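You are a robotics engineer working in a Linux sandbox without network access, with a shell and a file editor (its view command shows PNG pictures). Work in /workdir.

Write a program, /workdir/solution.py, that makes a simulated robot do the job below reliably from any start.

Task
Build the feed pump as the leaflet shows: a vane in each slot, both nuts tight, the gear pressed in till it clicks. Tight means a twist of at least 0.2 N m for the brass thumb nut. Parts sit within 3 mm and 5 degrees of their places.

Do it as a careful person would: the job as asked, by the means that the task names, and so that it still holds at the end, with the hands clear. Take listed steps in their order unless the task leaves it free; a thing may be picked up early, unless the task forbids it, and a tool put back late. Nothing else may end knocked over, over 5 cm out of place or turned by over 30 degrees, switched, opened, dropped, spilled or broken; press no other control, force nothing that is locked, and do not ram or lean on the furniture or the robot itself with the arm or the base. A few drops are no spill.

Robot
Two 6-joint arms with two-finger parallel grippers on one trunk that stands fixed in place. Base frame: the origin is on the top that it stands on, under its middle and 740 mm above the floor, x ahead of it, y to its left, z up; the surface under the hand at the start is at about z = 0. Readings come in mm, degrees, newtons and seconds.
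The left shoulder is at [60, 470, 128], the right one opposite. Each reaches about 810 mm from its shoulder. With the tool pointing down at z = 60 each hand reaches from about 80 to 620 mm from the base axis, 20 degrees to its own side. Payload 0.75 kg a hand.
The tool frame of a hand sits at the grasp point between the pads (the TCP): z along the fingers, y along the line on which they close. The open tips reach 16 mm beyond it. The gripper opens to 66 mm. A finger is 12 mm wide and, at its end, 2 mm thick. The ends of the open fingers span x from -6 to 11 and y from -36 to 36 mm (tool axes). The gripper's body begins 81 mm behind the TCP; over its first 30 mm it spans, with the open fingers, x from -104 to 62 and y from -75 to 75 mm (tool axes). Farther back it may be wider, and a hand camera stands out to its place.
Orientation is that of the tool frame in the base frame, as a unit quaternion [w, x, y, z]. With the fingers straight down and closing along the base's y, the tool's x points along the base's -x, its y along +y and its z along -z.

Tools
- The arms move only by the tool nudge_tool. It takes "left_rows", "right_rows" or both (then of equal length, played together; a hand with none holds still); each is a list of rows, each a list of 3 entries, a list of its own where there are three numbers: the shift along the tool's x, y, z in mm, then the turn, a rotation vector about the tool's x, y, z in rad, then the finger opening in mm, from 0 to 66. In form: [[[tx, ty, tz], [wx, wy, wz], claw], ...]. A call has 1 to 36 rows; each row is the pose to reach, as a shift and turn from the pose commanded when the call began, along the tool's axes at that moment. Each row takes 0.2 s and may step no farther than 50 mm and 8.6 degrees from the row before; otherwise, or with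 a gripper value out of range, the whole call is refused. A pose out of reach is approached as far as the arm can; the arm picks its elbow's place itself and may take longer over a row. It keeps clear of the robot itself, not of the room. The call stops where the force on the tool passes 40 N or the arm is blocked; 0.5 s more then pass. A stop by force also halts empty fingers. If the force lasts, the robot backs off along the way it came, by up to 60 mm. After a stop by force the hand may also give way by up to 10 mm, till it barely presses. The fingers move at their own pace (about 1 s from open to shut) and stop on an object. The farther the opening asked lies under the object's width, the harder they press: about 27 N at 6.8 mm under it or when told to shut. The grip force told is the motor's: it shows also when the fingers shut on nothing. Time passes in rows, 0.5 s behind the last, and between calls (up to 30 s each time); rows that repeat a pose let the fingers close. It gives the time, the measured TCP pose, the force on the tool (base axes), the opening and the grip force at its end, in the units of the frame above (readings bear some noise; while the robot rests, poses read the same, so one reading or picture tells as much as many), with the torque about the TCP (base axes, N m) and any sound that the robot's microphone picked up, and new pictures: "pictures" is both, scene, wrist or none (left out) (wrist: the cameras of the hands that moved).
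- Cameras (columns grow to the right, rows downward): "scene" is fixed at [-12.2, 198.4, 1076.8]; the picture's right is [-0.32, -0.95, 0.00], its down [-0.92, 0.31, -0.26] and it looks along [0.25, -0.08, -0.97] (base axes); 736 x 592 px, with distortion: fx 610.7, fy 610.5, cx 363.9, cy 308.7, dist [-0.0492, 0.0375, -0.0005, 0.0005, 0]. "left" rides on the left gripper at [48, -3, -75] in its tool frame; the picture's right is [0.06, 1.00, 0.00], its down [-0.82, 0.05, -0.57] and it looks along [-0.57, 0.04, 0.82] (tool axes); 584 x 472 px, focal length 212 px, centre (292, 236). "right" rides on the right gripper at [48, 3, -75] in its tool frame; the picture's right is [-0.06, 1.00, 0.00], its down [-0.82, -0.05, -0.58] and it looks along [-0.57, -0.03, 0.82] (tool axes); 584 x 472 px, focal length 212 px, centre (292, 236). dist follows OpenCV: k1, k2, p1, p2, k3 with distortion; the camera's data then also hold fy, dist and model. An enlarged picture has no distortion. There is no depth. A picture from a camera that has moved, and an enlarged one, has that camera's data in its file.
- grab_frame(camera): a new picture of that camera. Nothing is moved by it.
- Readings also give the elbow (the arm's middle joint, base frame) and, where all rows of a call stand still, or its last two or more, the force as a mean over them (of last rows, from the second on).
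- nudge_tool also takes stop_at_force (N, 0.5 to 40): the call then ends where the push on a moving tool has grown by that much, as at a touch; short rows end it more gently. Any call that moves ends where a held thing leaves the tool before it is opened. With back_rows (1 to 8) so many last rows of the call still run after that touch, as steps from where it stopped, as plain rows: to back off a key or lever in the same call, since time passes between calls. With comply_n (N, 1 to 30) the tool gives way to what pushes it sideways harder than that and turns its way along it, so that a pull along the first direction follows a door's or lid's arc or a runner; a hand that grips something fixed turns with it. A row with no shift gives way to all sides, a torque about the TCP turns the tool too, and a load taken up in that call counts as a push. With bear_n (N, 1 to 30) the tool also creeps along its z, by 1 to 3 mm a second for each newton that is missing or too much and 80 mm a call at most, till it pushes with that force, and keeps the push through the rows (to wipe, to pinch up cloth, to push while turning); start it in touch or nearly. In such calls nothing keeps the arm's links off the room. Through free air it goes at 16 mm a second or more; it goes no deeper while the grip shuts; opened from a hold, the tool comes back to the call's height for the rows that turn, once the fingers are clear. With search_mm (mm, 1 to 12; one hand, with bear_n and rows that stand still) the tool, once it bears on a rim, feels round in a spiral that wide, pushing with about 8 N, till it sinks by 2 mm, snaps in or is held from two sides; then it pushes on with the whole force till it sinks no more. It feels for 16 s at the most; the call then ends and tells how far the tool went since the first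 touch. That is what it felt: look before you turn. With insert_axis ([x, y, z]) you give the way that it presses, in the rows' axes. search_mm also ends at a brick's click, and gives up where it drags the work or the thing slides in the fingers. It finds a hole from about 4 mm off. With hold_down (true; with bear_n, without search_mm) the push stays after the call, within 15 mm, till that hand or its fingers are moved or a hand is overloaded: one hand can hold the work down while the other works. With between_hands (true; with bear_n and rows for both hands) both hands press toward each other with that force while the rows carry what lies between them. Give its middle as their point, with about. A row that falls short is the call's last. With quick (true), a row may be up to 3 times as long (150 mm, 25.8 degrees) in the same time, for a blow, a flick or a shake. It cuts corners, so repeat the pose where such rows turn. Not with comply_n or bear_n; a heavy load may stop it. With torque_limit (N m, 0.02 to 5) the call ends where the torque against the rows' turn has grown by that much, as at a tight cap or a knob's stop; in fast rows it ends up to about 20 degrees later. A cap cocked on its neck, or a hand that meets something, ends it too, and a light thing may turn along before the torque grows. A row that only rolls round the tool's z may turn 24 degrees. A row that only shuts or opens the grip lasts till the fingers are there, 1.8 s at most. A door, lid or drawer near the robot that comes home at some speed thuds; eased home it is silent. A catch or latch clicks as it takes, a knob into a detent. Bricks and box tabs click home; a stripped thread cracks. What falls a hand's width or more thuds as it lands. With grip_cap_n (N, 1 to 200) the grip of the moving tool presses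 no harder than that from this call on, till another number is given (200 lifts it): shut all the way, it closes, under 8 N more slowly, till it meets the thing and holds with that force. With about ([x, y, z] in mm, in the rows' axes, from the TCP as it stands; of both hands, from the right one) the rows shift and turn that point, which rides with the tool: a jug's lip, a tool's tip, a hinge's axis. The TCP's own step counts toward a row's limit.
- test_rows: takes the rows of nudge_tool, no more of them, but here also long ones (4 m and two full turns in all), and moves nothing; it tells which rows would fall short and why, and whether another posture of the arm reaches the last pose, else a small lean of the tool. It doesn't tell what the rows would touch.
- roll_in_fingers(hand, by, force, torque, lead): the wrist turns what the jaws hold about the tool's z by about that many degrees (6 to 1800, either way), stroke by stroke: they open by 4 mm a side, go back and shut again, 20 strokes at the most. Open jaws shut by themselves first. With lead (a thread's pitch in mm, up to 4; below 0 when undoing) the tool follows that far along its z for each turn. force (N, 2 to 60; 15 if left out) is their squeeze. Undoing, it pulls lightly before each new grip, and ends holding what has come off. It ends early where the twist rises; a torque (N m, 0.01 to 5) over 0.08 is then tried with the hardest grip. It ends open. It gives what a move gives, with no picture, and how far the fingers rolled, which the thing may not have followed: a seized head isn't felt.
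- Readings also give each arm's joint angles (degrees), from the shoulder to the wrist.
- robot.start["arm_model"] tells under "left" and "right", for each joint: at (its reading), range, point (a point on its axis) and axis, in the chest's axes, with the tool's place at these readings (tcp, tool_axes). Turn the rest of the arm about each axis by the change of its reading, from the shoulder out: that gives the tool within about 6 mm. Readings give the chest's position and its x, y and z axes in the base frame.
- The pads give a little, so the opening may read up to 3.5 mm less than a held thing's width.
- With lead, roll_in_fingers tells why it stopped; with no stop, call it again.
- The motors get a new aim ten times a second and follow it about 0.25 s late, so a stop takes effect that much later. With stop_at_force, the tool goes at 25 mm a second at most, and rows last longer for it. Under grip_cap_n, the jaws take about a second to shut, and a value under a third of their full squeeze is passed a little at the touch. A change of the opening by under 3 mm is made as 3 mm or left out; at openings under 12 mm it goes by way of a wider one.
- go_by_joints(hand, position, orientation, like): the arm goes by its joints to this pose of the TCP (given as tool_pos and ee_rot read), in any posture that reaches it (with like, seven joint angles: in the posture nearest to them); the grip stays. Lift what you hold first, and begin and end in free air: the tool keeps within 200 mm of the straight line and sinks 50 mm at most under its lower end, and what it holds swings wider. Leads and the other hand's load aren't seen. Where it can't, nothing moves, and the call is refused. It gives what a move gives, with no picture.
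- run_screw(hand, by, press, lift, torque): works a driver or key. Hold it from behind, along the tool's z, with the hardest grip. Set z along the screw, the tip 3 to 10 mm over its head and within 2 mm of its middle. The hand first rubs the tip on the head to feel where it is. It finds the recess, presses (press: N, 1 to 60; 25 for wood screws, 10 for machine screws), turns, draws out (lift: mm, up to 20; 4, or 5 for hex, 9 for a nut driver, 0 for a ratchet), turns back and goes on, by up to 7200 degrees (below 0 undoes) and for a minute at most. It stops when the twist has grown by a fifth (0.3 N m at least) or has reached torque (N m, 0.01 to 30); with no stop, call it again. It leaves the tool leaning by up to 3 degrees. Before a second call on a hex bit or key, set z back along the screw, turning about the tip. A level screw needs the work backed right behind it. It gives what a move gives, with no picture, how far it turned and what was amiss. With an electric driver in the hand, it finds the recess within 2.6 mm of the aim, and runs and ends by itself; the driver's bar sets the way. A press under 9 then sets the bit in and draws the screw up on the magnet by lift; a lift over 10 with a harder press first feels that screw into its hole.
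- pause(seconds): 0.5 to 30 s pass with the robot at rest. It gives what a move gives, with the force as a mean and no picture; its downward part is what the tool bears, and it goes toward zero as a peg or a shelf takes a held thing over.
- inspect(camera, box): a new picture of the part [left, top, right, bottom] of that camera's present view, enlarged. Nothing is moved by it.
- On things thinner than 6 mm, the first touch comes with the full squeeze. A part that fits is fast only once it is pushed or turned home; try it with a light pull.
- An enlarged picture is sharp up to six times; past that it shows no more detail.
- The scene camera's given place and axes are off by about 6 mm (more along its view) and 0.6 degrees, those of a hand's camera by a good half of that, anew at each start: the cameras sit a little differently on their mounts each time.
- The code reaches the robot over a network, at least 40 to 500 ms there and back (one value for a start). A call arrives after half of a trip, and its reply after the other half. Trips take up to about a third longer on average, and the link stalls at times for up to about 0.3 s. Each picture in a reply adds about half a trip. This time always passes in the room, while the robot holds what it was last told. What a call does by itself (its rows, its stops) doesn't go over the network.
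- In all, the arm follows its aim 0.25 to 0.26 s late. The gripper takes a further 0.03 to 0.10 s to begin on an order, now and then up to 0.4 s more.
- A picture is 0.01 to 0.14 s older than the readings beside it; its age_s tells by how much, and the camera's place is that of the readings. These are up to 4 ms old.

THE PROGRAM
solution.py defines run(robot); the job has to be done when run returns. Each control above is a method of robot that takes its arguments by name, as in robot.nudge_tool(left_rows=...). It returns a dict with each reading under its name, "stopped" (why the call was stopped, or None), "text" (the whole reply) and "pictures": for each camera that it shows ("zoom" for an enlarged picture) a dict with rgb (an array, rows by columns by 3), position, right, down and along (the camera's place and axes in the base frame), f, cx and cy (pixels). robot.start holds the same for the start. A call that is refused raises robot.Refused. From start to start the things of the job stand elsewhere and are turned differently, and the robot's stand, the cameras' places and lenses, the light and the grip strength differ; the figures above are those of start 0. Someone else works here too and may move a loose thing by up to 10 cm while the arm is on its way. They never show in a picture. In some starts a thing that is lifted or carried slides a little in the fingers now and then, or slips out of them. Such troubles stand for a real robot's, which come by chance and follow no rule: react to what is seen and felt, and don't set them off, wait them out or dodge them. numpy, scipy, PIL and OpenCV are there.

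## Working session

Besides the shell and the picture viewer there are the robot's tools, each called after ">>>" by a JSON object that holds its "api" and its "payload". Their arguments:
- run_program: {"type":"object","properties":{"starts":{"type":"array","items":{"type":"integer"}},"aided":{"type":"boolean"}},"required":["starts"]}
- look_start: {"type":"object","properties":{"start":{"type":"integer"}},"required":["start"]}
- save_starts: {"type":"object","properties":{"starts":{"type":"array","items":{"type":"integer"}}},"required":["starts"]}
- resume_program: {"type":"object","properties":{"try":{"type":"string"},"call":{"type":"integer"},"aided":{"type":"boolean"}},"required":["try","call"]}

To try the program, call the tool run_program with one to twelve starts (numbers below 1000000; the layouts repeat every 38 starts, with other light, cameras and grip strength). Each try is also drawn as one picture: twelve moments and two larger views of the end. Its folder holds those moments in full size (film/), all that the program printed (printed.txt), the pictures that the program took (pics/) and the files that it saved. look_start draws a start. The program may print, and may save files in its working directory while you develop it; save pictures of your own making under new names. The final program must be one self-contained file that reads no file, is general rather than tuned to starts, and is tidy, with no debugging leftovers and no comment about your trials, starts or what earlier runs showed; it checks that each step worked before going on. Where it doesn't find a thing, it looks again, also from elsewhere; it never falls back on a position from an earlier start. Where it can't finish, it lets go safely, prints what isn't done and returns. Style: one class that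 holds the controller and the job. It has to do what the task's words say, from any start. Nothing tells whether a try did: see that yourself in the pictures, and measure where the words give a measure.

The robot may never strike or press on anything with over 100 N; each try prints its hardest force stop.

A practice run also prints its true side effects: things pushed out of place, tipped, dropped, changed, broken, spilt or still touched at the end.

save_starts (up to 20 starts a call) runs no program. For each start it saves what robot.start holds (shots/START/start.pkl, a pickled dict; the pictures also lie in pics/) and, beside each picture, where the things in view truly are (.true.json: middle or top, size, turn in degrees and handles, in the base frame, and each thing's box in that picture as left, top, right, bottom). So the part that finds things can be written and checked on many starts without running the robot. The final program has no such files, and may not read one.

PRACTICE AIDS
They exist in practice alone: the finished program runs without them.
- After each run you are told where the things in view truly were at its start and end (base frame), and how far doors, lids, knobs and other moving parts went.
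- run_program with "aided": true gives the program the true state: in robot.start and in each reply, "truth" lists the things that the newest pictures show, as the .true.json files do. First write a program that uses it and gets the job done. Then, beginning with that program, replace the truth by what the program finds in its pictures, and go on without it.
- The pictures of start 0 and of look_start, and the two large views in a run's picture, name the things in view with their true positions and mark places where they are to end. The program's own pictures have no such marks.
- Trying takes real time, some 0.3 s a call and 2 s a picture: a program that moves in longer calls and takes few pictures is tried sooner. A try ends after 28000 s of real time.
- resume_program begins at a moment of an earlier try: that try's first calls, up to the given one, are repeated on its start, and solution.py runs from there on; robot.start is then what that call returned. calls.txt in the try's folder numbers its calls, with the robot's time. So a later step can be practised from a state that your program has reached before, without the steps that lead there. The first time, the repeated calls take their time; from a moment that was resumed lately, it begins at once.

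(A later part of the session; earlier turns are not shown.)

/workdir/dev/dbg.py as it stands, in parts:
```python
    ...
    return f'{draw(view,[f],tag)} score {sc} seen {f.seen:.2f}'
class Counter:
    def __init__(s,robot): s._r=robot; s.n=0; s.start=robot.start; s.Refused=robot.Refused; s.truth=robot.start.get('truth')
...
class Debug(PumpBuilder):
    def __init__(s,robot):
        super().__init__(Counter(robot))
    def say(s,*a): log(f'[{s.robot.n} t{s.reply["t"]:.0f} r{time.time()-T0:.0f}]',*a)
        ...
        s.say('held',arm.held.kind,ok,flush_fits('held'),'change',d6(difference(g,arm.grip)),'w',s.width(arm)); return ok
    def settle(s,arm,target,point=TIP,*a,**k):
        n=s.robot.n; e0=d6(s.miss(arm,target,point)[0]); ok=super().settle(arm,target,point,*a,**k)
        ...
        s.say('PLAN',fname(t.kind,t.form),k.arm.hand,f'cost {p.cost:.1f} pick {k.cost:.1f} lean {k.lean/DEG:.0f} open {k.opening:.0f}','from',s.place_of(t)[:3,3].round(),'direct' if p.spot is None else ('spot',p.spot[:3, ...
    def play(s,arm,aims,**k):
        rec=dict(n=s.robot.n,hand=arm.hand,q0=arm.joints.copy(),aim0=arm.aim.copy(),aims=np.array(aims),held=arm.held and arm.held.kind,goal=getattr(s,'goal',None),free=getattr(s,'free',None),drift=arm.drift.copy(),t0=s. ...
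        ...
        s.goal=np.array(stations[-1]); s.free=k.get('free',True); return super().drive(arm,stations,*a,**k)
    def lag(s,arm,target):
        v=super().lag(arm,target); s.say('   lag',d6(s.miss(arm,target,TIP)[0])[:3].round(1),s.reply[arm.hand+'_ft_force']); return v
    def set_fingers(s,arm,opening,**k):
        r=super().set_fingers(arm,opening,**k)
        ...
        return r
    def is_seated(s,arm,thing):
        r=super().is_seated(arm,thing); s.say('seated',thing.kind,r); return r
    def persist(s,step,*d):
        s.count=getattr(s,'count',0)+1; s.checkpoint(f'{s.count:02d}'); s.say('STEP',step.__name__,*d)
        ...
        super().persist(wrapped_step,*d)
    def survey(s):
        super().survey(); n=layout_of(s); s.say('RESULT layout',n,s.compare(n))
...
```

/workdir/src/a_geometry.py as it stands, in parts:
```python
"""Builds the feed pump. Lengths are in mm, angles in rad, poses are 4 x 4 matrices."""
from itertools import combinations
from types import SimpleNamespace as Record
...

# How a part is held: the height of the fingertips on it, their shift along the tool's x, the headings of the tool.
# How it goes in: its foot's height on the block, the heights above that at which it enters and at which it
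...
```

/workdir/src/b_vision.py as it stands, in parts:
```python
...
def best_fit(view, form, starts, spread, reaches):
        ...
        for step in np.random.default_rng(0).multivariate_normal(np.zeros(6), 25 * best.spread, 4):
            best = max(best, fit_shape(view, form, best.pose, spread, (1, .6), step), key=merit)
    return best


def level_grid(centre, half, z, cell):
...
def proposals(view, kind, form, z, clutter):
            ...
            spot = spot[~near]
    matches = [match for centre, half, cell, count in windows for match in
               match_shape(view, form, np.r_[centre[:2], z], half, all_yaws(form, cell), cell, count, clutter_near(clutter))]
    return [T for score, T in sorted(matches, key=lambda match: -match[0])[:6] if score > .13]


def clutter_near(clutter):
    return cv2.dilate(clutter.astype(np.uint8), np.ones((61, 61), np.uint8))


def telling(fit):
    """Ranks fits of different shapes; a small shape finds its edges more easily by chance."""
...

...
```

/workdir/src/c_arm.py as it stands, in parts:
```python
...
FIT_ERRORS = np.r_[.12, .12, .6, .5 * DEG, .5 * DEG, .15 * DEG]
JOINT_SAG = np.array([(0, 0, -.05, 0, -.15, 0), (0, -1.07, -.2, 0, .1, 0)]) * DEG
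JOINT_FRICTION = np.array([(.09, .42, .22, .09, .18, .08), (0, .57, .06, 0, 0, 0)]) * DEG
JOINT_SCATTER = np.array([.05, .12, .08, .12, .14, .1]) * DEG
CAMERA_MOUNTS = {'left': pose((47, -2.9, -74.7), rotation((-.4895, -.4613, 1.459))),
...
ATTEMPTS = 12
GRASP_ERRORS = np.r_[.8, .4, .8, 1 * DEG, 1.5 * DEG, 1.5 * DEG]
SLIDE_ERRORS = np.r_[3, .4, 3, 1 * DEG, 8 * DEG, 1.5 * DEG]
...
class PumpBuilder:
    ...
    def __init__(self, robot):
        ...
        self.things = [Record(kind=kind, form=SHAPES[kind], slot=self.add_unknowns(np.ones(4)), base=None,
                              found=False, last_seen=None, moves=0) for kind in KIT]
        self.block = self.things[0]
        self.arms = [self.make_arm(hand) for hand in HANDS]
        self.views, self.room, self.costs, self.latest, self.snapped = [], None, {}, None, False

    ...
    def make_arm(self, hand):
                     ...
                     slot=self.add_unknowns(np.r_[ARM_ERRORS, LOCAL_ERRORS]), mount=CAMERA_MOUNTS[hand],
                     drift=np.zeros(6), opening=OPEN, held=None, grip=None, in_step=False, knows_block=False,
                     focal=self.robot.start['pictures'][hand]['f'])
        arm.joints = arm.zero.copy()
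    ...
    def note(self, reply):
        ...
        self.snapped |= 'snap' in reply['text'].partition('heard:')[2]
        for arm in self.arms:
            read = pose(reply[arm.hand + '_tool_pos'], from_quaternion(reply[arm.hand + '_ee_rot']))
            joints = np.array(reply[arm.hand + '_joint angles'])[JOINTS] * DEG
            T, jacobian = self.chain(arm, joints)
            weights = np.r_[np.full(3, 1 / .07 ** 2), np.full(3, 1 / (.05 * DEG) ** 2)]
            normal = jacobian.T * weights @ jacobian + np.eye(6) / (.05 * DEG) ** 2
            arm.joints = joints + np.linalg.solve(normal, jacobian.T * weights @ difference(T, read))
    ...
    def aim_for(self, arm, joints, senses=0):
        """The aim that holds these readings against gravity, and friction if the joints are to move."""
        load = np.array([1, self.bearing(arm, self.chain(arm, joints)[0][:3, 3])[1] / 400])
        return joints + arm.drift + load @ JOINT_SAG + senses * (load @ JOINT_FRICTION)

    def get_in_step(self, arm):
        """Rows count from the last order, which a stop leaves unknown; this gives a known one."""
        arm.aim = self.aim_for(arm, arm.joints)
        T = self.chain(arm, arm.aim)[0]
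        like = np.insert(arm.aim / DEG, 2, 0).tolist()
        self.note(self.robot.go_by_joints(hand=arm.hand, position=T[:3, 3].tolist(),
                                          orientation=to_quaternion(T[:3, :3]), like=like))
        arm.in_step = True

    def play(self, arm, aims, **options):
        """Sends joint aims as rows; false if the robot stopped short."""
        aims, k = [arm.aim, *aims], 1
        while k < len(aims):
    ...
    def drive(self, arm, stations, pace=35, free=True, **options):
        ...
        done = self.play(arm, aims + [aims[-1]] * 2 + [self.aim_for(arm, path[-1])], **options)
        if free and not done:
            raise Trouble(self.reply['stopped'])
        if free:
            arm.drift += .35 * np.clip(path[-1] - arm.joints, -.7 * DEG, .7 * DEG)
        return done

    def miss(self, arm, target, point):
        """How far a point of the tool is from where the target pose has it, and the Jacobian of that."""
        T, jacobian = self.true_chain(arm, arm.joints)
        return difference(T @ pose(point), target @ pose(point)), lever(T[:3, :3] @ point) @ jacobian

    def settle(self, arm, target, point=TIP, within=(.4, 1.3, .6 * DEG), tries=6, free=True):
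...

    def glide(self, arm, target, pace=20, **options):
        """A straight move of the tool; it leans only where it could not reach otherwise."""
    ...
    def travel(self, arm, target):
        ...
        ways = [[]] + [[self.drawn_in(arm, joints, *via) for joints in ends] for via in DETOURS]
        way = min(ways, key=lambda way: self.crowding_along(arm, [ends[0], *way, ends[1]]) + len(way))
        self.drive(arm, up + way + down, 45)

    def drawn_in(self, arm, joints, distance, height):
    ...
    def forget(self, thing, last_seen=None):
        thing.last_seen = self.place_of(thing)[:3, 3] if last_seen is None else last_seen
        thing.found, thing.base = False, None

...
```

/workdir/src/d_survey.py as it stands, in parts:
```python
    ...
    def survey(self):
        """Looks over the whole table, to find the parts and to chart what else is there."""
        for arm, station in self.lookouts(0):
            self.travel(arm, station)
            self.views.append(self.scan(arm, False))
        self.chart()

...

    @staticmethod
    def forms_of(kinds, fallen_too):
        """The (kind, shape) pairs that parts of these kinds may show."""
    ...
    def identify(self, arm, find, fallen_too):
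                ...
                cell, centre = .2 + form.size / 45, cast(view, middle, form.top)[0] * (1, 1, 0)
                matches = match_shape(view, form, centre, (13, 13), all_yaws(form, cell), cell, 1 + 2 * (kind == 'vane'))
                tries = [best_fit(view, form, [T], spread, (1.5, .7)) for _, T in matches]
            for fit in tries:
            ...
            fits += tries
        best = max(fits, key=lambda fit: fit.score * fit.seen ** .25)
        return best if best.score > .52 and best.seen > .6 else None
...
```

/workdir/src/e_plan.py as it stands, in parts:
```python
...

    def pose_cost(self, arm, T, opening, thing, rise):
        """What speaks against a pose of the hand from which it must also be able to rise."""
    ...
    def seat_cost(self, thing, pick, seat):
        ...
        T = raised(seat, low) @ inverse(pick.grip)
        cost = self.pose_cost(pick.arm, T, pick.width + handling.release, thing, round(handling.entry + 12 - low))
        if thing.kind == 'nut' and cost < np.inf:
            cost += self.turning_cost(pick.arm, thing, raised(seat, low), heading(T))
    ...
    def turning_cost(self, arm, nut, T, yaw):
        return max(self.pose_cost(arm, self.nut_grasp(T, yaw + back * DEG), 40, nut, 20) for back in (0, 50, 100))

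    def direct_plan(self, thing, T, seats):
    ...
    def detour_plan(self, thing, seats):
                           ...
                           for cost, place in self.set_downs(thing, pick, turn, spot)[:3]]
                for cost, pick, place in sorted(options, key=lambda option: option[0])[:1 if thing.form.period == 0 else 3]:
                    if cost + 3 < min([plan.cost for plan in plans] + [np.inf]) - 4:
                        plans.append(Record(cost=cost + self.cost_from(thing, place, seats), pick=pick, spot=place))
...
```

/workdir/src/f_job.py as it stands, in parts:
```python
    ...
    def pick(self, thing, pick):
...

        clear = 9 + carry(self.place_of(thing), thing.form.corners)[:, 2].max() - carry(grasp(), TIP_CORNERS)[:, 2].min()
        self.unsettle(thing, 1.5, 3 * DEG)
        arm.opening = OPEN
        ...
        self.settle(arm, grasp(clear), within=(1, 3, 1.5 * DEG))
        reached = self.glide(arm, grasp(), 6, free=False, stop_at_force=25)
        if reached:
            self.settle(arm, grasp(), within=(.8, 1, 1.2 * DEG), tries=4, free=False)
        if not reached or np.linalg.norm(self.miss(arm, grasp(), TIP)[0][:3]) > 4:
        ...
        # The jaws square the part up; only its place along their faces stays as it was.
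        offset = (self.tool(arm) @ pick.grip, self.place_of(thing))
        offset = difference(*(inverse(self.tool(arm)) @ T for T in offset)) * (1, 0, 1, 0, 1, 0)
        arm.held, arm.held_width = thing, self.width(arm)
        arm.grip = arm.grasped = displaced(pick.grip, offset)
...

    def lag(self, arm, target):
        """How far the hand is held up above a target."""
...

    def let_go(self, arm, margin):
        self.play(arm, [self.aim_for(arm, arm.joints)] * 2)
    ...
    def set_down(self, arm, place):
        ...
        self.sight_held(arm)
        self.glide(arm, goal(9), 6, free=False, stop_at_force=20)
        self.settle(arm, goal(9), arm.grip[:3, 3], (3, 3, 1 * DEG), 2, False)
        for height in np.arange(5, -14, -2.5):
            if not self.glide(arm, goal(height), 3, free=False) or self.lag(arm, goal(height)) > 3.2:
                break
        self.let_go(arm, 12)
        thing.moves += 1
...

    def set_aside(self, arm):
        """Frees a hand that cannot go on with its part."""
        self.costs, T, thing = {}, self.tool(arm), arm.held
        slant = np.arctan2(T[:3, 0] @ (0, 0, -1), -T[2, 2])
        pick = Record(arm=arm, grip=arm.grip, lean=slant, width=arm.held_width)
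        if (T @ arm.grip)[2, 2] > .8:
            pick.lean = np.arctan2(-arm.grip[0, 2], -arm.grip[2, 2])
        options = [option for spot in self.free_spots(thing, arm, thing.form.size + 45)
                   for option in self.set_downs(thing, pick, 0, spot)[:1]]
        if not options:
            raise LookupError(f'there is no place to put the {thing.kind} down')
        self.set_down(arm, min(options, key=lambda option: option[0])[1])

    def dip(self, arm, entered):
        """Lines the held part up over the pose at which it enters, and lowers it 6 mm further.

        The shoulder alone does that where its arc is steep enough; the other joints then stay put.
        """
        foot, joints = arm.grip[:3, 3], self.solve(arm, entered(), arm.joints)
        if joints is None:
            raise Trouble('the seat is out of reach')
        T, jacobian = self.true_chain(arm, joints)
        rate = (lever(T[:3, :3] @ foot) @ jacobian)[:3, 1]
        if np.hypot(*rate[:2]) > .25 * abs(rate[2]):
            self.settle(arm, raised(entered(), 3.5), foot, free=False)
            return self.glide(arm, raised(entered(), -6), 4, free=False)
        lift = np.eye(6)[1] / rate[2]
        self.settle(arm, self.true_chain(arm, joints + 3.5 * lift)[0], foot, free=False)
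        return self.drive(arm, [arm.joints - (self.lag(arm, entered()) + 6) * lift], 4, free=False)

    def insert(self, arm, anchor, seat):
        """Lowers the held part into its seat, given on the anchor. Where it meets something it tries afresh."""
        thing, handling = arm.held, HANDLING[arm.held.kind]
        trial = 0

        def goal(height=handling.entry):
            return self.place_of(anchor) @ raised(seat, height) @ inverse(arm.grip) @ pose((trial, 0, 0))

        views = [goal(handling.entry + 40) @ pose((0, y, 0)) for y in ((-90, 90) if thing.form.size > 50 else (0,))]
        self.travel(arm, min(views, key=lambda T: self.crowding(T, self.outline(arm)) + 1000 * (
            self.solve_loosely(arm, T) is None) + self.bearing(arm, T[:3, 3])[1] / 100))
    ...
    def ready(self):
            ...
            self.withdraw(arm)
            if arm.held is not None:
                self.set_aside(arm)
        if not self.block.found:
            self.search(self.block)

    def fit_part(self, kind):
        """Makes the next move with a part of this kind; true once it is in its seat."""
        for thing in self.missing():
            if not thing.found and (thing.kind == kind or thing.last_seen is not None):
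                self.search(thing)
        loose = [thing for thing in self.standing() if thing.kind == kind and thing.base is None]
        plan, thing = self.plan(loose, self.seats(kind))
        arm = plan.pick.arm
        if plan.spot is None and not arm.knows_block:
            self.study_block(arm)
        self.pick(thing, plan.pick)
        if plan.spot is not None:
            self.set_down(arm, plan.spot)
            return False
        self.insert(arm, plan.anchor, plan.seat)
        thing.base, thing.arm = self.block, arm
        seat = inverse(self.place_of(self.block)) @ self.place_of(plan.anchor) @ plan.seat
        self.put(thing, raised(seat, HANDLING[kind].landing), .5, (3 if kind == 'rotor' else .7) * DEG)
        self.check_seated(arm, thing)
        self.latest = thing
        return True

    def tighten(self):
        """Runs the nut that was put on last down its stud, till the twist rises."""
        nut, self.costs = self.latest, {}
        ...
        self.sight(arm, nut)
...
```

```bash
cd /workdir && cp -r src /tmp/src_028 && python - <<'E'
import sys; sys.path.insert(0,'dev'); from edit import sub
sub('src/a_geometry.py',[
(("# How a part is held:","MIDDLES"),'''# A part's weight. How it is held: the height of the fingertips on it, their shift along the tool's x, the tool's
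# headings. How it goes in: its foot's height on the block, the heights above that at which it enters and at which
# it comes to rest, the height of what is under the fingertips, the headings that suit, and how far to let go.
BOTH_WAYS, QUARTERS, ALL_ROUND = (np.arange(0, 360, step) * DEG for step in (180, 90, 30))
HANDLING = {kind: Record(**dict(zip(('weight', 'tips', 'shift', 'grips', 'seat', 'entry', 'landing', 'floor',
                                     'headings', 'release'), values))) for kind, values in {
    'plate': (2, -2, -3, BOTH_WAYS, 32, 50, 0, 33, [0], 10),
    'liner': (4.5, 7, -3, BOTH_WAYS, 37, 45, 0, 32, BOTH_WAYS, 10),
    'rotor': (2, 29, 0, QUARTERS + 45 * DEG, 17, 20, 0, 57, QUARTERS, 6),
    'vane': (0, 11.5, 0, BOTH_WAYS, 37, 19, 0, 57, BOTH_WAYS, 4),
    'cover': (1.3, 1.8, -3, BOTH_WAYS, 57, 25, 0, 32, [0], 10),
    'nut': (.4, 4, 2.5, ALL_ROUND, 67, 15, 7.3, 67, ALL_ROUND, 10),
    'gear': (.7, 31, 0, ALL_ROUND, 42.5, 24.5, 1, 67, ALL_ROUND, 8),
}.items()}
''')])
sub('src/b_vision.py',[
("""            best = max(best, fit_shape(view, form, best.pose, spread, (1, .6), step), key=merit)
""","""            best = max(best, fit_shape(view, form, best.pose, spread, (1, .6), step), key=merit)
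    if not form.period:
        best.pose = best.pose @ upright(yaw=heading(inverse(best.pose) @ starts[0]))
"""),
("""    matches = [match for centre, half, cell, count in windows for match in
               match_shape(view, form, np.r_[centre[:2], z], half, all_yaws(form, cell), cell, count, clutter_near(clutter))]
""","""    allowed = cv2.dilate(clutter.astype(np.uint8), np.ones((61, 61), np.uint8))
    matches = [match for centre, half, cell, count in windows for match in
               match_shape(view, form, np.r_[centre[:2], z], half, all_yaws(form, cell), cell, count, allowed)]
"""),
(("def clutter_near","def telling"),""),
])
sub('src/c_arm.py',[
(("JOINT_SAG =","JOINT_SCATTER"),'''JOINT_STIFFNESS = np.array([43, 265, 227, 10, 37, 10]) * 1000.
JOINT_SAG = np.array([(0, 0, -.25, 0, -.05, 0), (0, -1.03, -.08, 0, 0, 0), (0, -.14, -.04, 0, 0, 0)]) * DEG
JOINT_FRICTION = np.array([(.09, .35, .3, .09, .17, .11), (0, .55, 0, 0, 0, 0), (0, .08, .02, 0, 0, 0)]) * DEG
'''),
("GRASP_ERRORS = np.r_[.8, .4, .8, 1 * DEG, 1.5 * DEG, 1.5 * DEG]","GRASP_ERRORS = np.r_[.6, .4, .6, 1 * DEG, .7 * DEG, 1.5 * DEG]"),
("found=False, last_seen=None, moves=0)","found=False, fast=False, last_seen=None, moves=0)"),
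("drift=np.zeros(6), opening=OPEN, held=None, grip=None, in_step=False, knows_block=False,\n                     focal","drift=np.zeros(6), opening=OPEN, held=None, grip=None, in_step=False, knows_block=False,\n                     bumps=0, focal"),
("self.views, self.room, self.costs, self.latest, self.snapped = [], None, {}, None, False","self.views, self.room, self.costs, self.snapped = [], None, {}, False"),
("""        load = np.array([1, self.bearing(arm, self.chain(arm, joints)[0][:3, 3])[1] / 400])
""","""        reach = self.bearing(arm, self.chain(arm, joints)[0][:3, 3])[1] / 400
        load = np.array([1, reach, reach * HANDLING[arm.held.kind].weight if arm.held else 0])
"""),
(("    def get_in_step","    def play"),'''    def get_in_step(self, arm):
        """Rows count from the last order, which a stop leaves unknown; this gives a known one."""
        aim, arm.in_step = self.aim_for(arm, arm.joints), True
        T = self.chain(arm, aim)[0]
        try:
            self.note(self.robot.go_by_joints(hand=arm.hand, position=T[:3, 3].tolist(), like=np.insert(
                aim / DEG, 2, 0).tolist(), orientation=to_quaternion(T[:3, :3])))
        except self.robot.Refused:
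            aim = arm.joints
        arm.aim = aim

'''),
("""        if free and not done:
            raise Trouble(self.reply['stopped'])
        if free:
            arm.drift += .35 * np.clip(path[-1] - arm.joints, -.7 * DEG, .7 * DEG)
        return done
""","""        if free and not done:
            stop, back = self.reply['stopped'], np.abs(path - arm.joints).sum(1).argmin()
            self.drive(arm, [path[max(0, back - 2)]], 10, False)
            arm.bumps += 1
            raise Trouble(stop)
        if free:
            error = path[-1] - arm.joints
            arm.drift = .9 * arm.drift + .2 * np.clip(error, -.5 * DEG, .5 * DEG)
            arm.in_step = np.abs(error).max() < 1.2 * DEG
        return done
"""),
(("    def settle","    def glide"),'''    def settle(self, arm, target, point=TIP, within=(.4, 1.3, .6 * DEG), tries=6, free=True, slope=(0, 0)):
        """Trims the pose till `point` is `within` (sideways, in height, in turn) of its place.

        Sideways counts from a line through that place with this `slope`. Small steps of a joint scatter, so
        each round moves only the joints that are worth it; one that stuck gets more lead the next time.
        """
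        weights, stuck = np.diag(1 / np.repeat(within, (2, 1, 3))), np.zeros(6)
        weights[:2, 2] = -np.array(slope) / within[0]
        for attempt in range(tries + 1):
            error, jacobian = (weights @ part for part in self.miss(arm, target, point))
            if max(np.hypot(*error[:2]), abs(error[2]), np.linalg.norm(error[3:])) < 1:
                return True
            if attempt == tries:
                return False
            options = []
            for chosen in (list(c) for n in range(1, 7) for c in combinations(range(6), n)):
                step = np.zeros(6)
                step[chosen] = np.linalg.lstsq(jacobian[:, chosen], error, rcond=None)[0]
                scatter = (jacobian[:, chosen] * JOINT_SCATTER[chosen]) ** 2
                options.append((((error - jacobian @ step) ** 2).sum() + .3 * scatter.sum(), step))
            start, step = arm.joints, min(options, key=lambda option: option[0])[1]
            stuck *= stuck * step > 0
            if not self.drive(arm, [start + step + stuck], free=free):
                return False
            stuck = (stuck + np.sign(step) * JOINT_SCATTER * .6) * ((arm.joints - start) * step < .3 * step ** 2)

    def lag(self, arm, target):
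        """How far the hand is above a target."""
        return -self.miss(arm, target, TIP)[0][2]

    def give(self, arm):
        """How far the joints, and with them the hand, give way to a push of 1 N from below."""
        rates = self.chain(arm, arm.joints)[1][2]
        return rates / JOINT_STIFFNESS, rates @ (rates / JOINT_STIFFNESS)

    def lower(self, arm, target, force, within, swing=None):
        """Sinks to `within` mm of a target below; false if something holds the hand up against that force.

        With `swing`, the joints' change for a rise of 1 mm, it goes by that and not in a straight line.
        """
        most, short = min(1.5 + force * self.give(arm)[1], 12), 0
        while (gap := self.lag(arm, target)) > within:
            depth = min(gap + short, most)
            if swing is None:
                done = self.glide(arm, raised(target, gap - depth), 5, free=False)
            else:
                done = self.drive(arm, [arm.joints - depth * swing], 4, free=False)
            short = depth - gap + self.lag(arm, target)
            if not done or short > .7 * most:
                return self.lag(arm, target) < within
            short = max(short, 0)
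        return True

'''),
("""        way = min(ways, key=lambda way: self.crowding_along(arm, [ends[0], *way, ends[1]]) + len(way))
        self.drive(arm, up + way + down, 45)
""","""        ways.sort(key=lambda way: self.crowding_along(arm, [ends[0], *way, ends[1]]) + len(way))
        self.drive(arm, up + ways[arm.bumps % len(ways)] + down, 45)
        arm.bumps = 0
"""),
("thing.found, thing.base = False, None","thing.found, thing.fast, thing.base = False, False, None"),
])
sub('src/d_survey.py',[
("""                matches = match_shape(view, form, centre, (13, 13), all_yaws(form, cell), cell, 1 + 2 * (kind == 'vane'))
""","""                count = 3 if kind == 'vane' else 1
                matches = match_shape(view, form, centre, (13, 13), all_yaws(form, cell), cell, count)
"""),
("best = max(fits, key=lambda fit: fit.score * fit.seen ** .25)","best = max(fits, key=lambda fit: fit.score * fit.seen ** .25 + .045 * (fit.kind == 'liner'))"),
])
sub('src/e_plan.py',[
(("    def pose_cost","    @staticmethod\n    def grasp_poses"),'''    def pose_cost(self, arm, T, opening, thing, rise, care=.3):
        """What speaks against a pose of the hand from which it must also be able to rise.

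        A stretched arm trembles, which counts as much as the move needs `care`.
        """
        key = (arm.hand, round(opening), rise, care, *T[:3, 3].round(), *T[:3, :3].round(2).ravel())
        if key not in self.costs:
            (around, distance), (mast_around, mast_distance) = self.bearing(arm, T[:3, 3]), self.bearing(arm, (0, 0))
            joints = self.solve(arm, T) if distance < 720 else None
            if joints is None or self.solve(arm, raised(T, rise), joints) is None:
                self.costs[key] = np.inf
            else:
                lean, stretch = np.arccos(np.clip(-T[2, 2], -1, 1)) / DEG, max(0, 60 - joints[2] / DEG)
                past_mast = min(distance - mast_distance, 130 - mast_distance * abs(around - mast_around))
                self.costs[key] = (self.crowding(T, hand_points(opening), thing) + lean / 12 + joints[5] ** 2 / 5
                                   + care * stretch + max(0, past_mast))
        return self.costs[key]

'''),
("""        cost = self.pose_cost(pick.arm, T, pick.width + handling.release, thing, round(handling.entry + 12 - low))
""","""        cost = self.pose_cost(pick.arm, T, pick.width + handling.release, thing, round(handling.entry + 12 - low), 1.3)
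"""),
("""                for cost, pick, place in sorted(options, key=lambda option: option[0])[:1 if thing.form.period == 0 else 3]:
""","""                options.sort(key=lambda option: option[0])
                for cost, pick, place in options[:3 if thing.form.period else 1]:
"""),
])
sub('src/f_job.py',[
("""        clear = 9 + carry(self.place_of(thing), thing.form.corners)[:, 2].max() - carry(grasp(), TIP_CORNERS)[:, 2].min()
""","""        top = carry(self.place_of(thing), thing.form.corners)[:, 2].max()
        clear = top + 9 - carry(grasp(), TIP_CORNERS)[:, 2].min()
"""),
("""        reached = self.glide(arm, grasp(), 6, free=False, stop_at_force=25)
        if reached:
""","""        reached = self.lower(arm, grasp(), 7, 2.5)
        if reached:
"""),
("""        offset = (self.tool(arm) @ pick.grip, self.place_of(thing))
        offset = difference(*(inverse(self.tool(arm)) @ T for T in offset)) * (1, 0, 1, 0, 1, 0)
""","""        offset = difference(pick.grip, inverse(self.tool(arm)) @ self.place_of(thing)) * (1, 0, 1, 0, 1, 0)
"""),
(("    def lag(self","    def let_go"),""),
("""        self.glide(arm, goal(9), 6, free=False, stop_at_force=20)
        self.settle(arm, goal(9), arm.grip[:3, 3], (3, 3, 1 * DEG), 2, False)
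        for height in np.arange(5, -14, -2.5):
            if not self.glide(arm, goal(height), 3, free=False) or self.lag(arm, goal(height)) > 3.2:
                break
""","""        self.lower(arm, goal(10), 10, 2)
        self.settle(arm, goal(10), arm.grip[:3, 3], (3, 3, 1 * DEG), 2, False)
        self.lower(arm, goal(-8), 4, 0)
"""),
(("    def set_aside","    def is_seated"),'''    def set_aside(self, arm):
        """Frees a hand that cannot go on with its part."""
        self.costs, T, thing = {}, self.tool(arm), arm.held
        pick = Record(arm=arm, grip=arm.grip, lean=np.arctan2(-T[2, 0], -T[2, 2]), width=arm.held_width)
        if (T @ arm.grip)[2, 2] > .8:
            pick.lean = np.arctan2(-arm.grip[0, 2], -arm.grip[2, 2])
        options = [(cost + rank, place) for rank, spot in enumerate(self.free_spots(thing, arm, thing.form.size + 45))
                   for cost, place in self.set_downs(thing, pick, 0, spot)[:1]]
        if not options:
            raise LookupError(f'there is no place to put the {thing.kind} down')
        self.set_down(arm, min(options, key=lambda option: option[0])[1])

    def dip(self, arm, entry):
        """Lines the held part up over the pose at which it enters, and lowers it a little way in.

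        The shoulder alone does that where its arc is steep enough; the other joints then stay put.
        """
        foot, joints = arm.grip[:3, 3], self.solve(arm, entry, arm.joints)
        if joints is None:
            raise Trouble('the seat is out of reach')
        T, jacobian = self.true_chain(arm, joints)
        rate = (lever(T[:3, :3] @ foot) @ jacobian)[:3, 1]
        swing, slope, hover = np.eye(6)[1] / rate[2], rate[:2] / rate[2], raised(entry, 4)
        if np.hypot(*slope) > .25:
            swing, slope = None, (0, 0)
        else:
            hover = self.true_chain(arm, joints + 4 * swing)[0]
        self.settle(arm, hover, foot, (.4, 2, .7 * DEG), free=False, slope=slope)
        return self.lower(arm, raised(entry, -6), 5, 1.8, swing)

    def insert(self, arm, anchor, seat):
        """Lowers the held part into its seat, given on the anchor. Where it meets something it tries afresh."""
        thing, handling = arm.held, HANDLING[arm.held.kind]

        def goal(height, shift=0):
            return self.place_of(anchor) @ raised(seat, height) @ inverse(arm.grip) @ pose((shift, 0, 0))

        views = [goal(handling.entry + 40) @ pose((0, y, 0)) for y in ((-90, 90) if thing.form.size > 50 else (0,))]
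        self.travel(arm, min(views, key=lambda T: self.crowding(T, self.outline(arm)) + 1000 * (
            self.solve_loosely(arm, T) is None) + self.bearing(arm, T[:3, 3])[1] / 100))
        self.confirm(arm, self.block)
        for shift in (0, 0, .9, -.9, 0, 1.8, -1.8):
            self.glide(arm, goal(handling.entry + 13), 15)
            self.sight_held(arm)
            self.sight(arm, anchor)
            self.glide(arm, goal(handling.entry + 5, shift), 6, free=False)
            self.sight(arm, anchor)
            low = self.release_height(thing.kind, arm.grip)
            if self.dip(arm, goal(handling.entry, shift)) and self.lower(arm, goal(low), 14, 2.5):
                self.let_go(arm, handling.release)
                return
            self.glide(arm, raised(self.tool(arm), 8), 5, free=False)
            self.unsettle(anchor, .5, 1 * DEG)
        raise Trouble(f'the {thing.kind} does not go in')

'''),
("""            if arm.held is not None:
                self.set_aside(arm)
""","""            arm.in_step &= not arm.stopped
            if arm.held is not None:
                self.set_aside(arm)
""".replace("            arm.in_step &= not arm.stopped\n","")),
(("    def fit_part",None),'''    def fit_part(self, kind):
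        """Makes the next move with a part of this kind: into its seat, or to where it can be taken better."""
        alike = next(kinds for kinds in LOOKALIKES if kind in kinds)
        for thing in self.missing():
            if not thing.found and (thing.kind in alike or thing.last_seen is not None):
                self.search(thing)
        loose = [thing for thing in self.standing() if thing.kind == kind and thing.base is None]
        plan, thing = self.plan(loose, self.seats(kind))
        arm, self.snapped = plan.pick.arm, False
        if plan.spot is None and not arm.knows_block:
            self.study_block(arm)
        self.pick(thing, plan.pick)
        if plan.spot is not None:
            self.set_down(arm, plan.spot)
            return
        self.insert(arm, plan.anchor, plan.seat)
        thing.base = self.block
        seat = inverse(self.place_of(self.block)) @ self.place_of(plan.anchor) @ plan.seat
        self.put(thing, raised(seat, HANDLING[kind].landing), .5, (3 if kind == 'rotor' else .7) * DEG)
        self.check_seated(arm, thing)

    def best_approach(self, cost):
        """The arm and the heading of its tool with the least cost."""
        self.costs = {}
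        arm, yaw = min(((arm, yaw) for arm in self.arms for yaw in ALL_ROUND), key=lambda way: cost(*way))
        if not arm.knows_block:
            self.study_block(arm)
        return arm, yaw

    def tighten(self, nut):
        """Runs a nut down its stud, till the twist rises."""
        arm, yaw = self.best_approach(lambda arm, yaw: self.turning_cost(arm, nut, self.place_of(nut), yaw))

        def grasp(height=0):
            return raised(self.nut_grasp(self.place_of(nut), yaw), height)

        self.travel(arm, grasp(30))
        self.confirm(arm, self.block)
        self.sight(arm, nut)
        arm.opening = 40
        self.glide(arm, grasp(16), 8)
        self.settle(arm, grasp(16), within=(1, 3, 1 * DEG))
        if not self.lower(arm, grasp(), 7, 2.5):
            raise Trouble('the fingers cannot get round the nut')
        self.settle(arm, grasp(), within=(.6, 1, .8 * DEG), free=False)
        start, stop = self.tool(arm)[2, 3], None
        while stop is None and start - self.tool(arm)[2, 3] < 10:
            stop = self.note(self.robot.roll_in_fingers(hand=arm.hand, by=900, force=15, torque=.3,
                                                        lead=THREAD_PITCH))['stopped']
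        arm.opening, arm.in_step = self.width(arm), False
        tight, seat = 'torque' in (stop or ''), HANDLING['nut'].seat
        height = np.clip(self.state[nut.slot[2]] + self.tool(arm)[2, 3] - start, seat, self.state[nut.slot[2]])
        self.put(nut, upright(*self.state[nut.slot[:2]], seat if tight else height), .5, DEG, .2 if tight else 2)
        self.unsettle(self.block, 1.5, 1.5 * DEG)
        self.check_seated(arm, nut)
        nut.fast = tight

    def press_in(self, gear):
        """Pushes the gear down with the shut fingers, harder and harder till it clicks."""
        def goal(yaw, height=0):
            return tool_down(carry(self.place_of(gear), (0, 0, gear.form.top + height)), yaw) @ pose(-TIP)

        if not self.snapped:
            arm, yaw = self.best_approach(lambda arm, yaw: self.pose_cost(arm, goal(yaw), 0, gear, 30, 1.3))
            self.travel(arm, goal(yaw, 25))
            self.confirm(arm, self.block)
            self.set_fingers(arm, 0)
            self.glide(arm, goal(yaw, 6), 8)
            self.settle(arm, goal(yaw, 6), within=(1, 2, 1.5 * DEG))
            self.lower(arm, goal(yaw, -6), 6, 0)
            for force in range(10, 35, 4):
                if self.snapped or not self.drive(arm, [arm.joints - force * self.give(arm)[0]], 5, free=False):
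                    break
            self.check_seated(arm, gear)
        gear.fast = self.snapped

    def steps_left(self):
        """What remains of the leaflet, in its order: the name of each step, what does it, and to what."""
        steps = []
        for kind in HANDLING:
            fitted, fasten = self.fitted(kind), {'nut': self.tighten, 'gear': self.press_in}.get(kind)
            steps += [(f'fasten the {kind}', fasten, thing) for thing in fitted if fasten and not thing.fast]
            steps += [(f'fit a {kind}', self.fit_part, kind)] * (KIT.count(kind) - len(fitted))
        return steps

    def attempt(self, step, *details):
        """Does a step; false if something went wrong that another attempt may mend."""
        try:
            step(*details)
        except (Trouble, self.robot.Refused) as trouble:
            print(f'Setback: {trouble}')
            for arm in self.arms:
                arm.in_step = False
            return False
        return True

    def work(self):
        tries = Counter()
        while steps := self.steps_left():
            name, step, part = steps[0]
            tries[name, len(steps)] += 1
            if tries[name, len(steps)] > ATTEMPTS:
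                raise LookupError('it went wrong too often')
            if self.attempt(self.ready):
                self.attempt(step, part)

    def finish(self):
        """Leaves the hands empty and clear of the work."""
        for arm in self.arms:
            self.withdraw(arm)
            if arm.held is not None:
                self.set_aside(arm)
        for arm in self.arms:
            self.park(arm)

    def build(self):
        self.note(self.reply)
        try:
            self.survey()
            self.work()
            print('The pump is built.')
        except LookupError as failure:
            print(f'Giving up, as {failure}. Not done: ' + ', '.join(step[0] for step in self.steps_left()))
        any(self.attempt(self.finish) for _ in range(4))


def run(robot):
    PumpBuilder(robot).build()
'''),
])
sub('src/a_geometry.py',[("from itertools import","from collections import Counter\nfrom itertools import")])
sub('src/d_survey.py',[('''        for arm, station in self.lookouts(0):
            self.travel(arm, station)
            self.views.append(self.scan(arm, False))
''','''        for arm in self.arms:
            self.calibrate_camera(arm)
        for arm, station in self.lookouts(0):
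            if self.attempt(self.travel, arm, station):
                self.views.append(self.scan(arm, False))
''')])
sub('src/e_plan.py',[("""        return max(self.pose_cost(arm, self.nut_grasp(T, yaw + back * DEG), 40, nut, 20) for back in (0, 50, 100))
""","""        return max(self.pose_cost(arm, self.nut_grasp(T, yaw + back * DEG), 40, nut, 20, 1.3) for back in (0, 50, 100))
"""),
("""        cost = self.pose_cost(pick.arm, T, pick.width + handling.release, thing, round(handling.entry + 12 - low), 1.3)
        if thing.kind == 'nut' and cost < np.inf:
            cost += self.turning_cost(pick.arm, thing, raised(seat, low), heading(T))
        return cost
""","""        return self.pose_cost(pick.arm, T, pick.width + handling.release, thing, round(handling.entry + 12 - low), 1.3)
"""),])
sub('dev/dbg.py',[
("class Counter:","class Link:"),("Counter(robot)","Link(robot)"),
(("    def lag(s,arm","    def set_fingers"),'''    def lower(s,arm,target,force,within,swing=None):
        n=s.robot.n; g=s.lag(arm,target); r=super().lower(arm,target,force,within,swing)
        s.say('   lower',bool(r),s.robot.n-n,f'{g:.1f} ->',d6(s.miss(arm,target,TIP)[0])[:3].round(1),s.reply[arm.hand+'_ft_force'],'swing' if swing is not None else ''); return r
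'''),
(("    def persist","    def survey"),'''    def attempt(s,step,*d):
        if step.__name__=='ready': s.count=getattr(s,'count',0)+1; s.checkpoint(f'{s.count:02d}')
        elif step.__name__!='travel': s.say('STEP',step.__name__,*[x for x in d if isinstance(x,str)])
        def wrapped_step(*d):
            try: return step(*d)
            except Exception as e: s.say('TROUBLE',repr(e)); raise
        return super().attempt(wrapped_step,*d)
'''),
])
E
bash dev/build.sh; cp dev/exp_full.py solution.py; python -c "import pump" && time python dev/t_plan.py
```

```text
0 7s P:l0+0 L:l0+0 R:r0>(222,52)l0+1 V:l0+1 V:l0+1 V:l1+1 V:l5/-20°+3 C:l0+1 N:l0+0 N:l2/20°+2 G:l2/20°+2
1 10s P:l0+0 L:l0+0 R:l0+1 V:l0+1 V:l2/10°+2 V:r0>(198,16)l0+1 V:l23/20°+3 C:l1+0 N:l0+0 N:l1/10°+1 G:l0+0
2 17s P:l0+0 L:l1/10°+1 R:l0+1 V:r2/-20°+4 V:r0>(186,4)l0+1 V:r0>(186,4)l0+1 V:r12/-38°>(138,4)l1+1 C:l0+0 N:l1/10°+1 N:r0>(162,16)l0+0 G:r0>(162,16)l0+0
3 10s P:l0+0 L:l0+0 R:l0+1 V:l0+1 V:l0+1 V:l4/-20°+3 V:r1>(162,28)l0+1 C:l0+1 N:l0+0 N:r0>(162,28)l0+0 G:l1/10°+1
4 8s P:l1+0 L:l0+0 R:l0+1 V:l0+1 V:l2/20°+3 V:l3/20°+3 V:r5/-20°>(210,16)l0+1 C:l1+0 N:l0+0 N:l0+0 G:r0>(210,16)l0+0
5 9s P:l1+0 L:l0+0 R:l0+1 V:l0+1 V:l0+1 V:r0>(174,-20)l0+1 V:r4/-38°>(138,-68)l1+1 C:l0+0 N:l0+0 N:l2/-20°+2 G:l0+0
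6 11s P:l1+0 L:l2+0 R:r0>(198,16)l0+1 V:l0+1 V:l1/10°+2 V:l2+1 V:r2/20°>(234,-8)l0+1 C:l0+1 N:l0+0 N:r0>(234,-8)l0+0 G:l1/10°+1
7 4s P:l1+0 L:l0+0 R:r0+2 V:r0+1 V:r0+2 V:l2/10°+2 V:r2/20°+3 C:l1+0 N:l0+0 N:r1/10°+1 G:r1/10°+1
8 4s P:l2/20°+2 L:l1/-10°+2 R:r0+1 V:r0+1 V:r0+1 V:r0+1 V:r0+1 C:l2/20°+2 N:r0+0 N:l1/10°+1 G:r0+0
9 4s P:l0+0 L:l0+0 R:l10/20°+3 V:l0+1 V:l0+1 V:l0+1 V:l2/20°+3 C:l1+0 N:l0+0 N:l2/-20°+2 G:l1/10°+1
10 4s P:l2/10°+1 L:l1/10°+1 R:r0+1 V:r0+1 V:r0+1 V:r0+1 V:r2/-10°+2 C:l2/10°+1 N:r0+0 N:r2/20°+2 G:l1/10°+1
11 4s P:l0+0 L:l0+0 R:r2/20°+3 V:r1/10°+2 V:l2/20°+3 V:r2/20°+3 V:r2/-20°+4 C:l0+2 N:l0+0 N:r2/-20°+2 G:r2/20°+2
12 3s P:l0+0 L:l0+0 R:r1/10°+2 V:l0+1 V:l0+1 V:l1+1 V:r2/10°+2 C:l1+0 N:l0+0 N:r0+0 G:r1/10°+1
13 10s P:l0+1 L:l0+0 R:r2/-20°>(126,28)l0+1 V:l2/20°+3 V:l3/-20°+3 V:l5/20°+3 V:r0>(150,28)l0+1 C:l1+0 N:l0+0 N:l6/20°+2 G:r1/10°>(162,28)l0+0
14 6s P:l1/10°+1 L:l0+0 R:l0+1 V:l0+1 V:l0+1 V:l0+1 V:r0>(150,28)l0+1 C:l0+0 N:l0+0 N:l2/20°+2 G:l0+0
15 10s P:l0+1 L:l0+0 R:r2>(174,16)l0+1 V:l0+1 V:l0+1 V:l0+1 V:l2/10°+2 C:l1/10°+2 N:l0+0 N:r0>(210,16)l0+0 G:r0>(210,16)l0+0
16 6s P:l0+0 L:l0+0 R:l3+1 V:l0+1 V:l0+1 V:l0+1 V:l7/20°+3 C:l1+0 N:l5/20°+2 N:r2/20°>(258,4)l0+0 G:l0+0
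17 4s P:l1+0 L:l0+0 R:l0+1 V:l0+1 V:l0+1 V:r0+1 V:l0+1 C:l0+0 N:l0+0 N:r2/-20°+2 G:l0+0
18 5s P:l0+1 L:l0+0 R:r1/10°+2 V:l0+1 V:r1/10°+2 V:l1/10°+2 V:r6/20°>(150,-8)l0+1 C:l0+0 N:r0+0 N:l1/10°+1 G:r1/10°+1
19 3s P:l1+0 L:l0+0 R:l0+1 V:l0+1 V:l2/10°+2 V:r2/20°+3 V:- C:l0+0 N:r1/10°+1 N:r2/20°+2 G:r2/20°+2
20 3s P:l1+0 L:l0+0 R:r1/10°+2 V:r1/10°+2 V:l1/10°+2 V:l2/-10°+2 V:r2/20°+3 C:l0+0 N:l1+0 N:r1/10°+1 G:r1/10°+2
21 6s P:l0+1 L:l0+0 R:l0+1 V:l0+1 V:l4/20°+3 V:r0>(162,28)l0+1 V:l39+1 C:l0+1 N:l0+0 N:l0+0 G:l1+0
22 10s P:l1+0 L:l0+0 R:l0+1 V:l0+1 V:l0+1 V:l6/-20°+3 V:r0>(198,16)l0+1 C:r1>(150,28)l0+0 N:l0+0 N:r0>(246,4)l0+0 G:r0>(246,4)l0+0
23 5s P:l0+0 L:l0+0 R:r0>(186,16)l0+1 V:l1+1 V:l2/20°+3 V:l6/-20°+3 V:l11+1 C:l1+1 N:l0+0 N:l2/20°+2 G:l0+0
24 8s P:l1+0 L:l0+0 R:r0>(174,-68)l1/10°+2 V:l0+1 V:l0+1 V:l1+1 V:r0>(246,16)l0+1 C:l1+0 N:l0+0 N:r2/20°>(210,16)l0+0 G:l3/-20°+2
25 9s P:l0+1 L:l0+0 R:l0+1 V:l0+1 V:l2+1 V:l8+1 V:r2/-20°>(126,28)l0+1 C:l0+1 N:r2/-20°>(126,28)l0+0 N:r2/-20°>(126,28)l0+0 G:l4/20°+2
26 10s P:l0+1 L:l0+0 R:l0+1 V:l0+1 V:l2/20°+3 V:r0>(138,28)l0+1 V:r0>(138,28)l0+1 C:l0+0 N:l0+0 N:r2/20°+5 G:r0>(138,28)l0+0
27 4s P:l0+0 L:l0+0 R:r0+1 V:r0+1 V:r0+1 V:- V:- C:l1+0 N:l0+0 N:l2/-10°+1 G:l0+0
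28 9s P:l1+0 L:l0+0 R:l2/20°+3 V:l0+1 V:l0+1 V:r2/20°>(234,4)l0+1 V:r8/-20°>(234,4)l0+1 C:l0+0 N:l2/-20°+2 N:l8/20°+2 G:l0+0
29 8s P:l0+0 L:l3/20°+2 R:l0+1 V:l0+1 V:l0+1 V:l5+1 V:l7/-20°+3 C:l0+0 N:l2/20°+2 N:r0>(246,4)l0+0 G:r0>(246,4)l0+0
30 4s P:l0+0 L:l0+0 R:l1+1 V:l0+1 V:l0+1 V:l0+1 V:r3/-20°+8 C:l0+0 N:l0+0 N:r1/10°+1 G:l2/20°+2
31 9s P:l0+1 L:l0+0 R:r0>(186,-44)l0+1 V:l0+1 V:l1/10°+2 V:l6/-20°+3 V:r0>(186,16)l0+1 C:l0+1 N:r0>(186,16)l0+0 N:r0>(186,16)l0+0 G:l1/10°+1
32 10s P:l0+0 L:l0+0 R:l0+1 V:l0+1 V:l0+1 V:l0+1 V:l1/10°+2 C:l0+0 N:l0+0 N:r0>(138,28)l0+0 G:r0>(150,28)l0+0
33 4s P:l0+1 L:l0+1 R:r0+1 V:r0+1 V:r0+1 V:r0+1 V:r0+1 C:l1/-10°+2 N:l0+0 N:r0+0 G:l1/10°+1
34 11s P:l1+0 L:l0+0 R:l0+1 V:l0+1 V:l0+1 V:r2/20°>(222,4)l0+1 V:r20/-20°>(222,4)l0+1 C:l0+0 N:l0+0 N:r0>(210,16)l0+0 G:l0+0
35 13s P:l0+1 L:l0+0 R:r0>(186,-44)l0+1 V:l0+1 V:l0+1 V:r0>(210,16)l0+1 V:l29+1 C:l0+0 N:l0+0 N:r1/-10°>(210,16)l0+0 G:r0>(210,16)l0+0
36 7s P:l0+0 L:l0+0 R:r0>(222,4)l0+1 V:l0+1 V:l0+1 V:l0+1 V:r0>(210,16)l0+1 C:l3/20°+2 N:l0+0 N:l1/10°+1 G:l0+0
37 6s P:l0+0 L:l0+0 R:l0+1 V:l1/10°+2 V:l2/20°+3 V:r0>(186,4)l0+1 V:r0>(186,4)l0+1 C:l0+1 N:l0+0 N:l1/10°+1 G:r2/20°+7
real	2m17.978s
user	4m31.721s
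sys	0m0.257s
```

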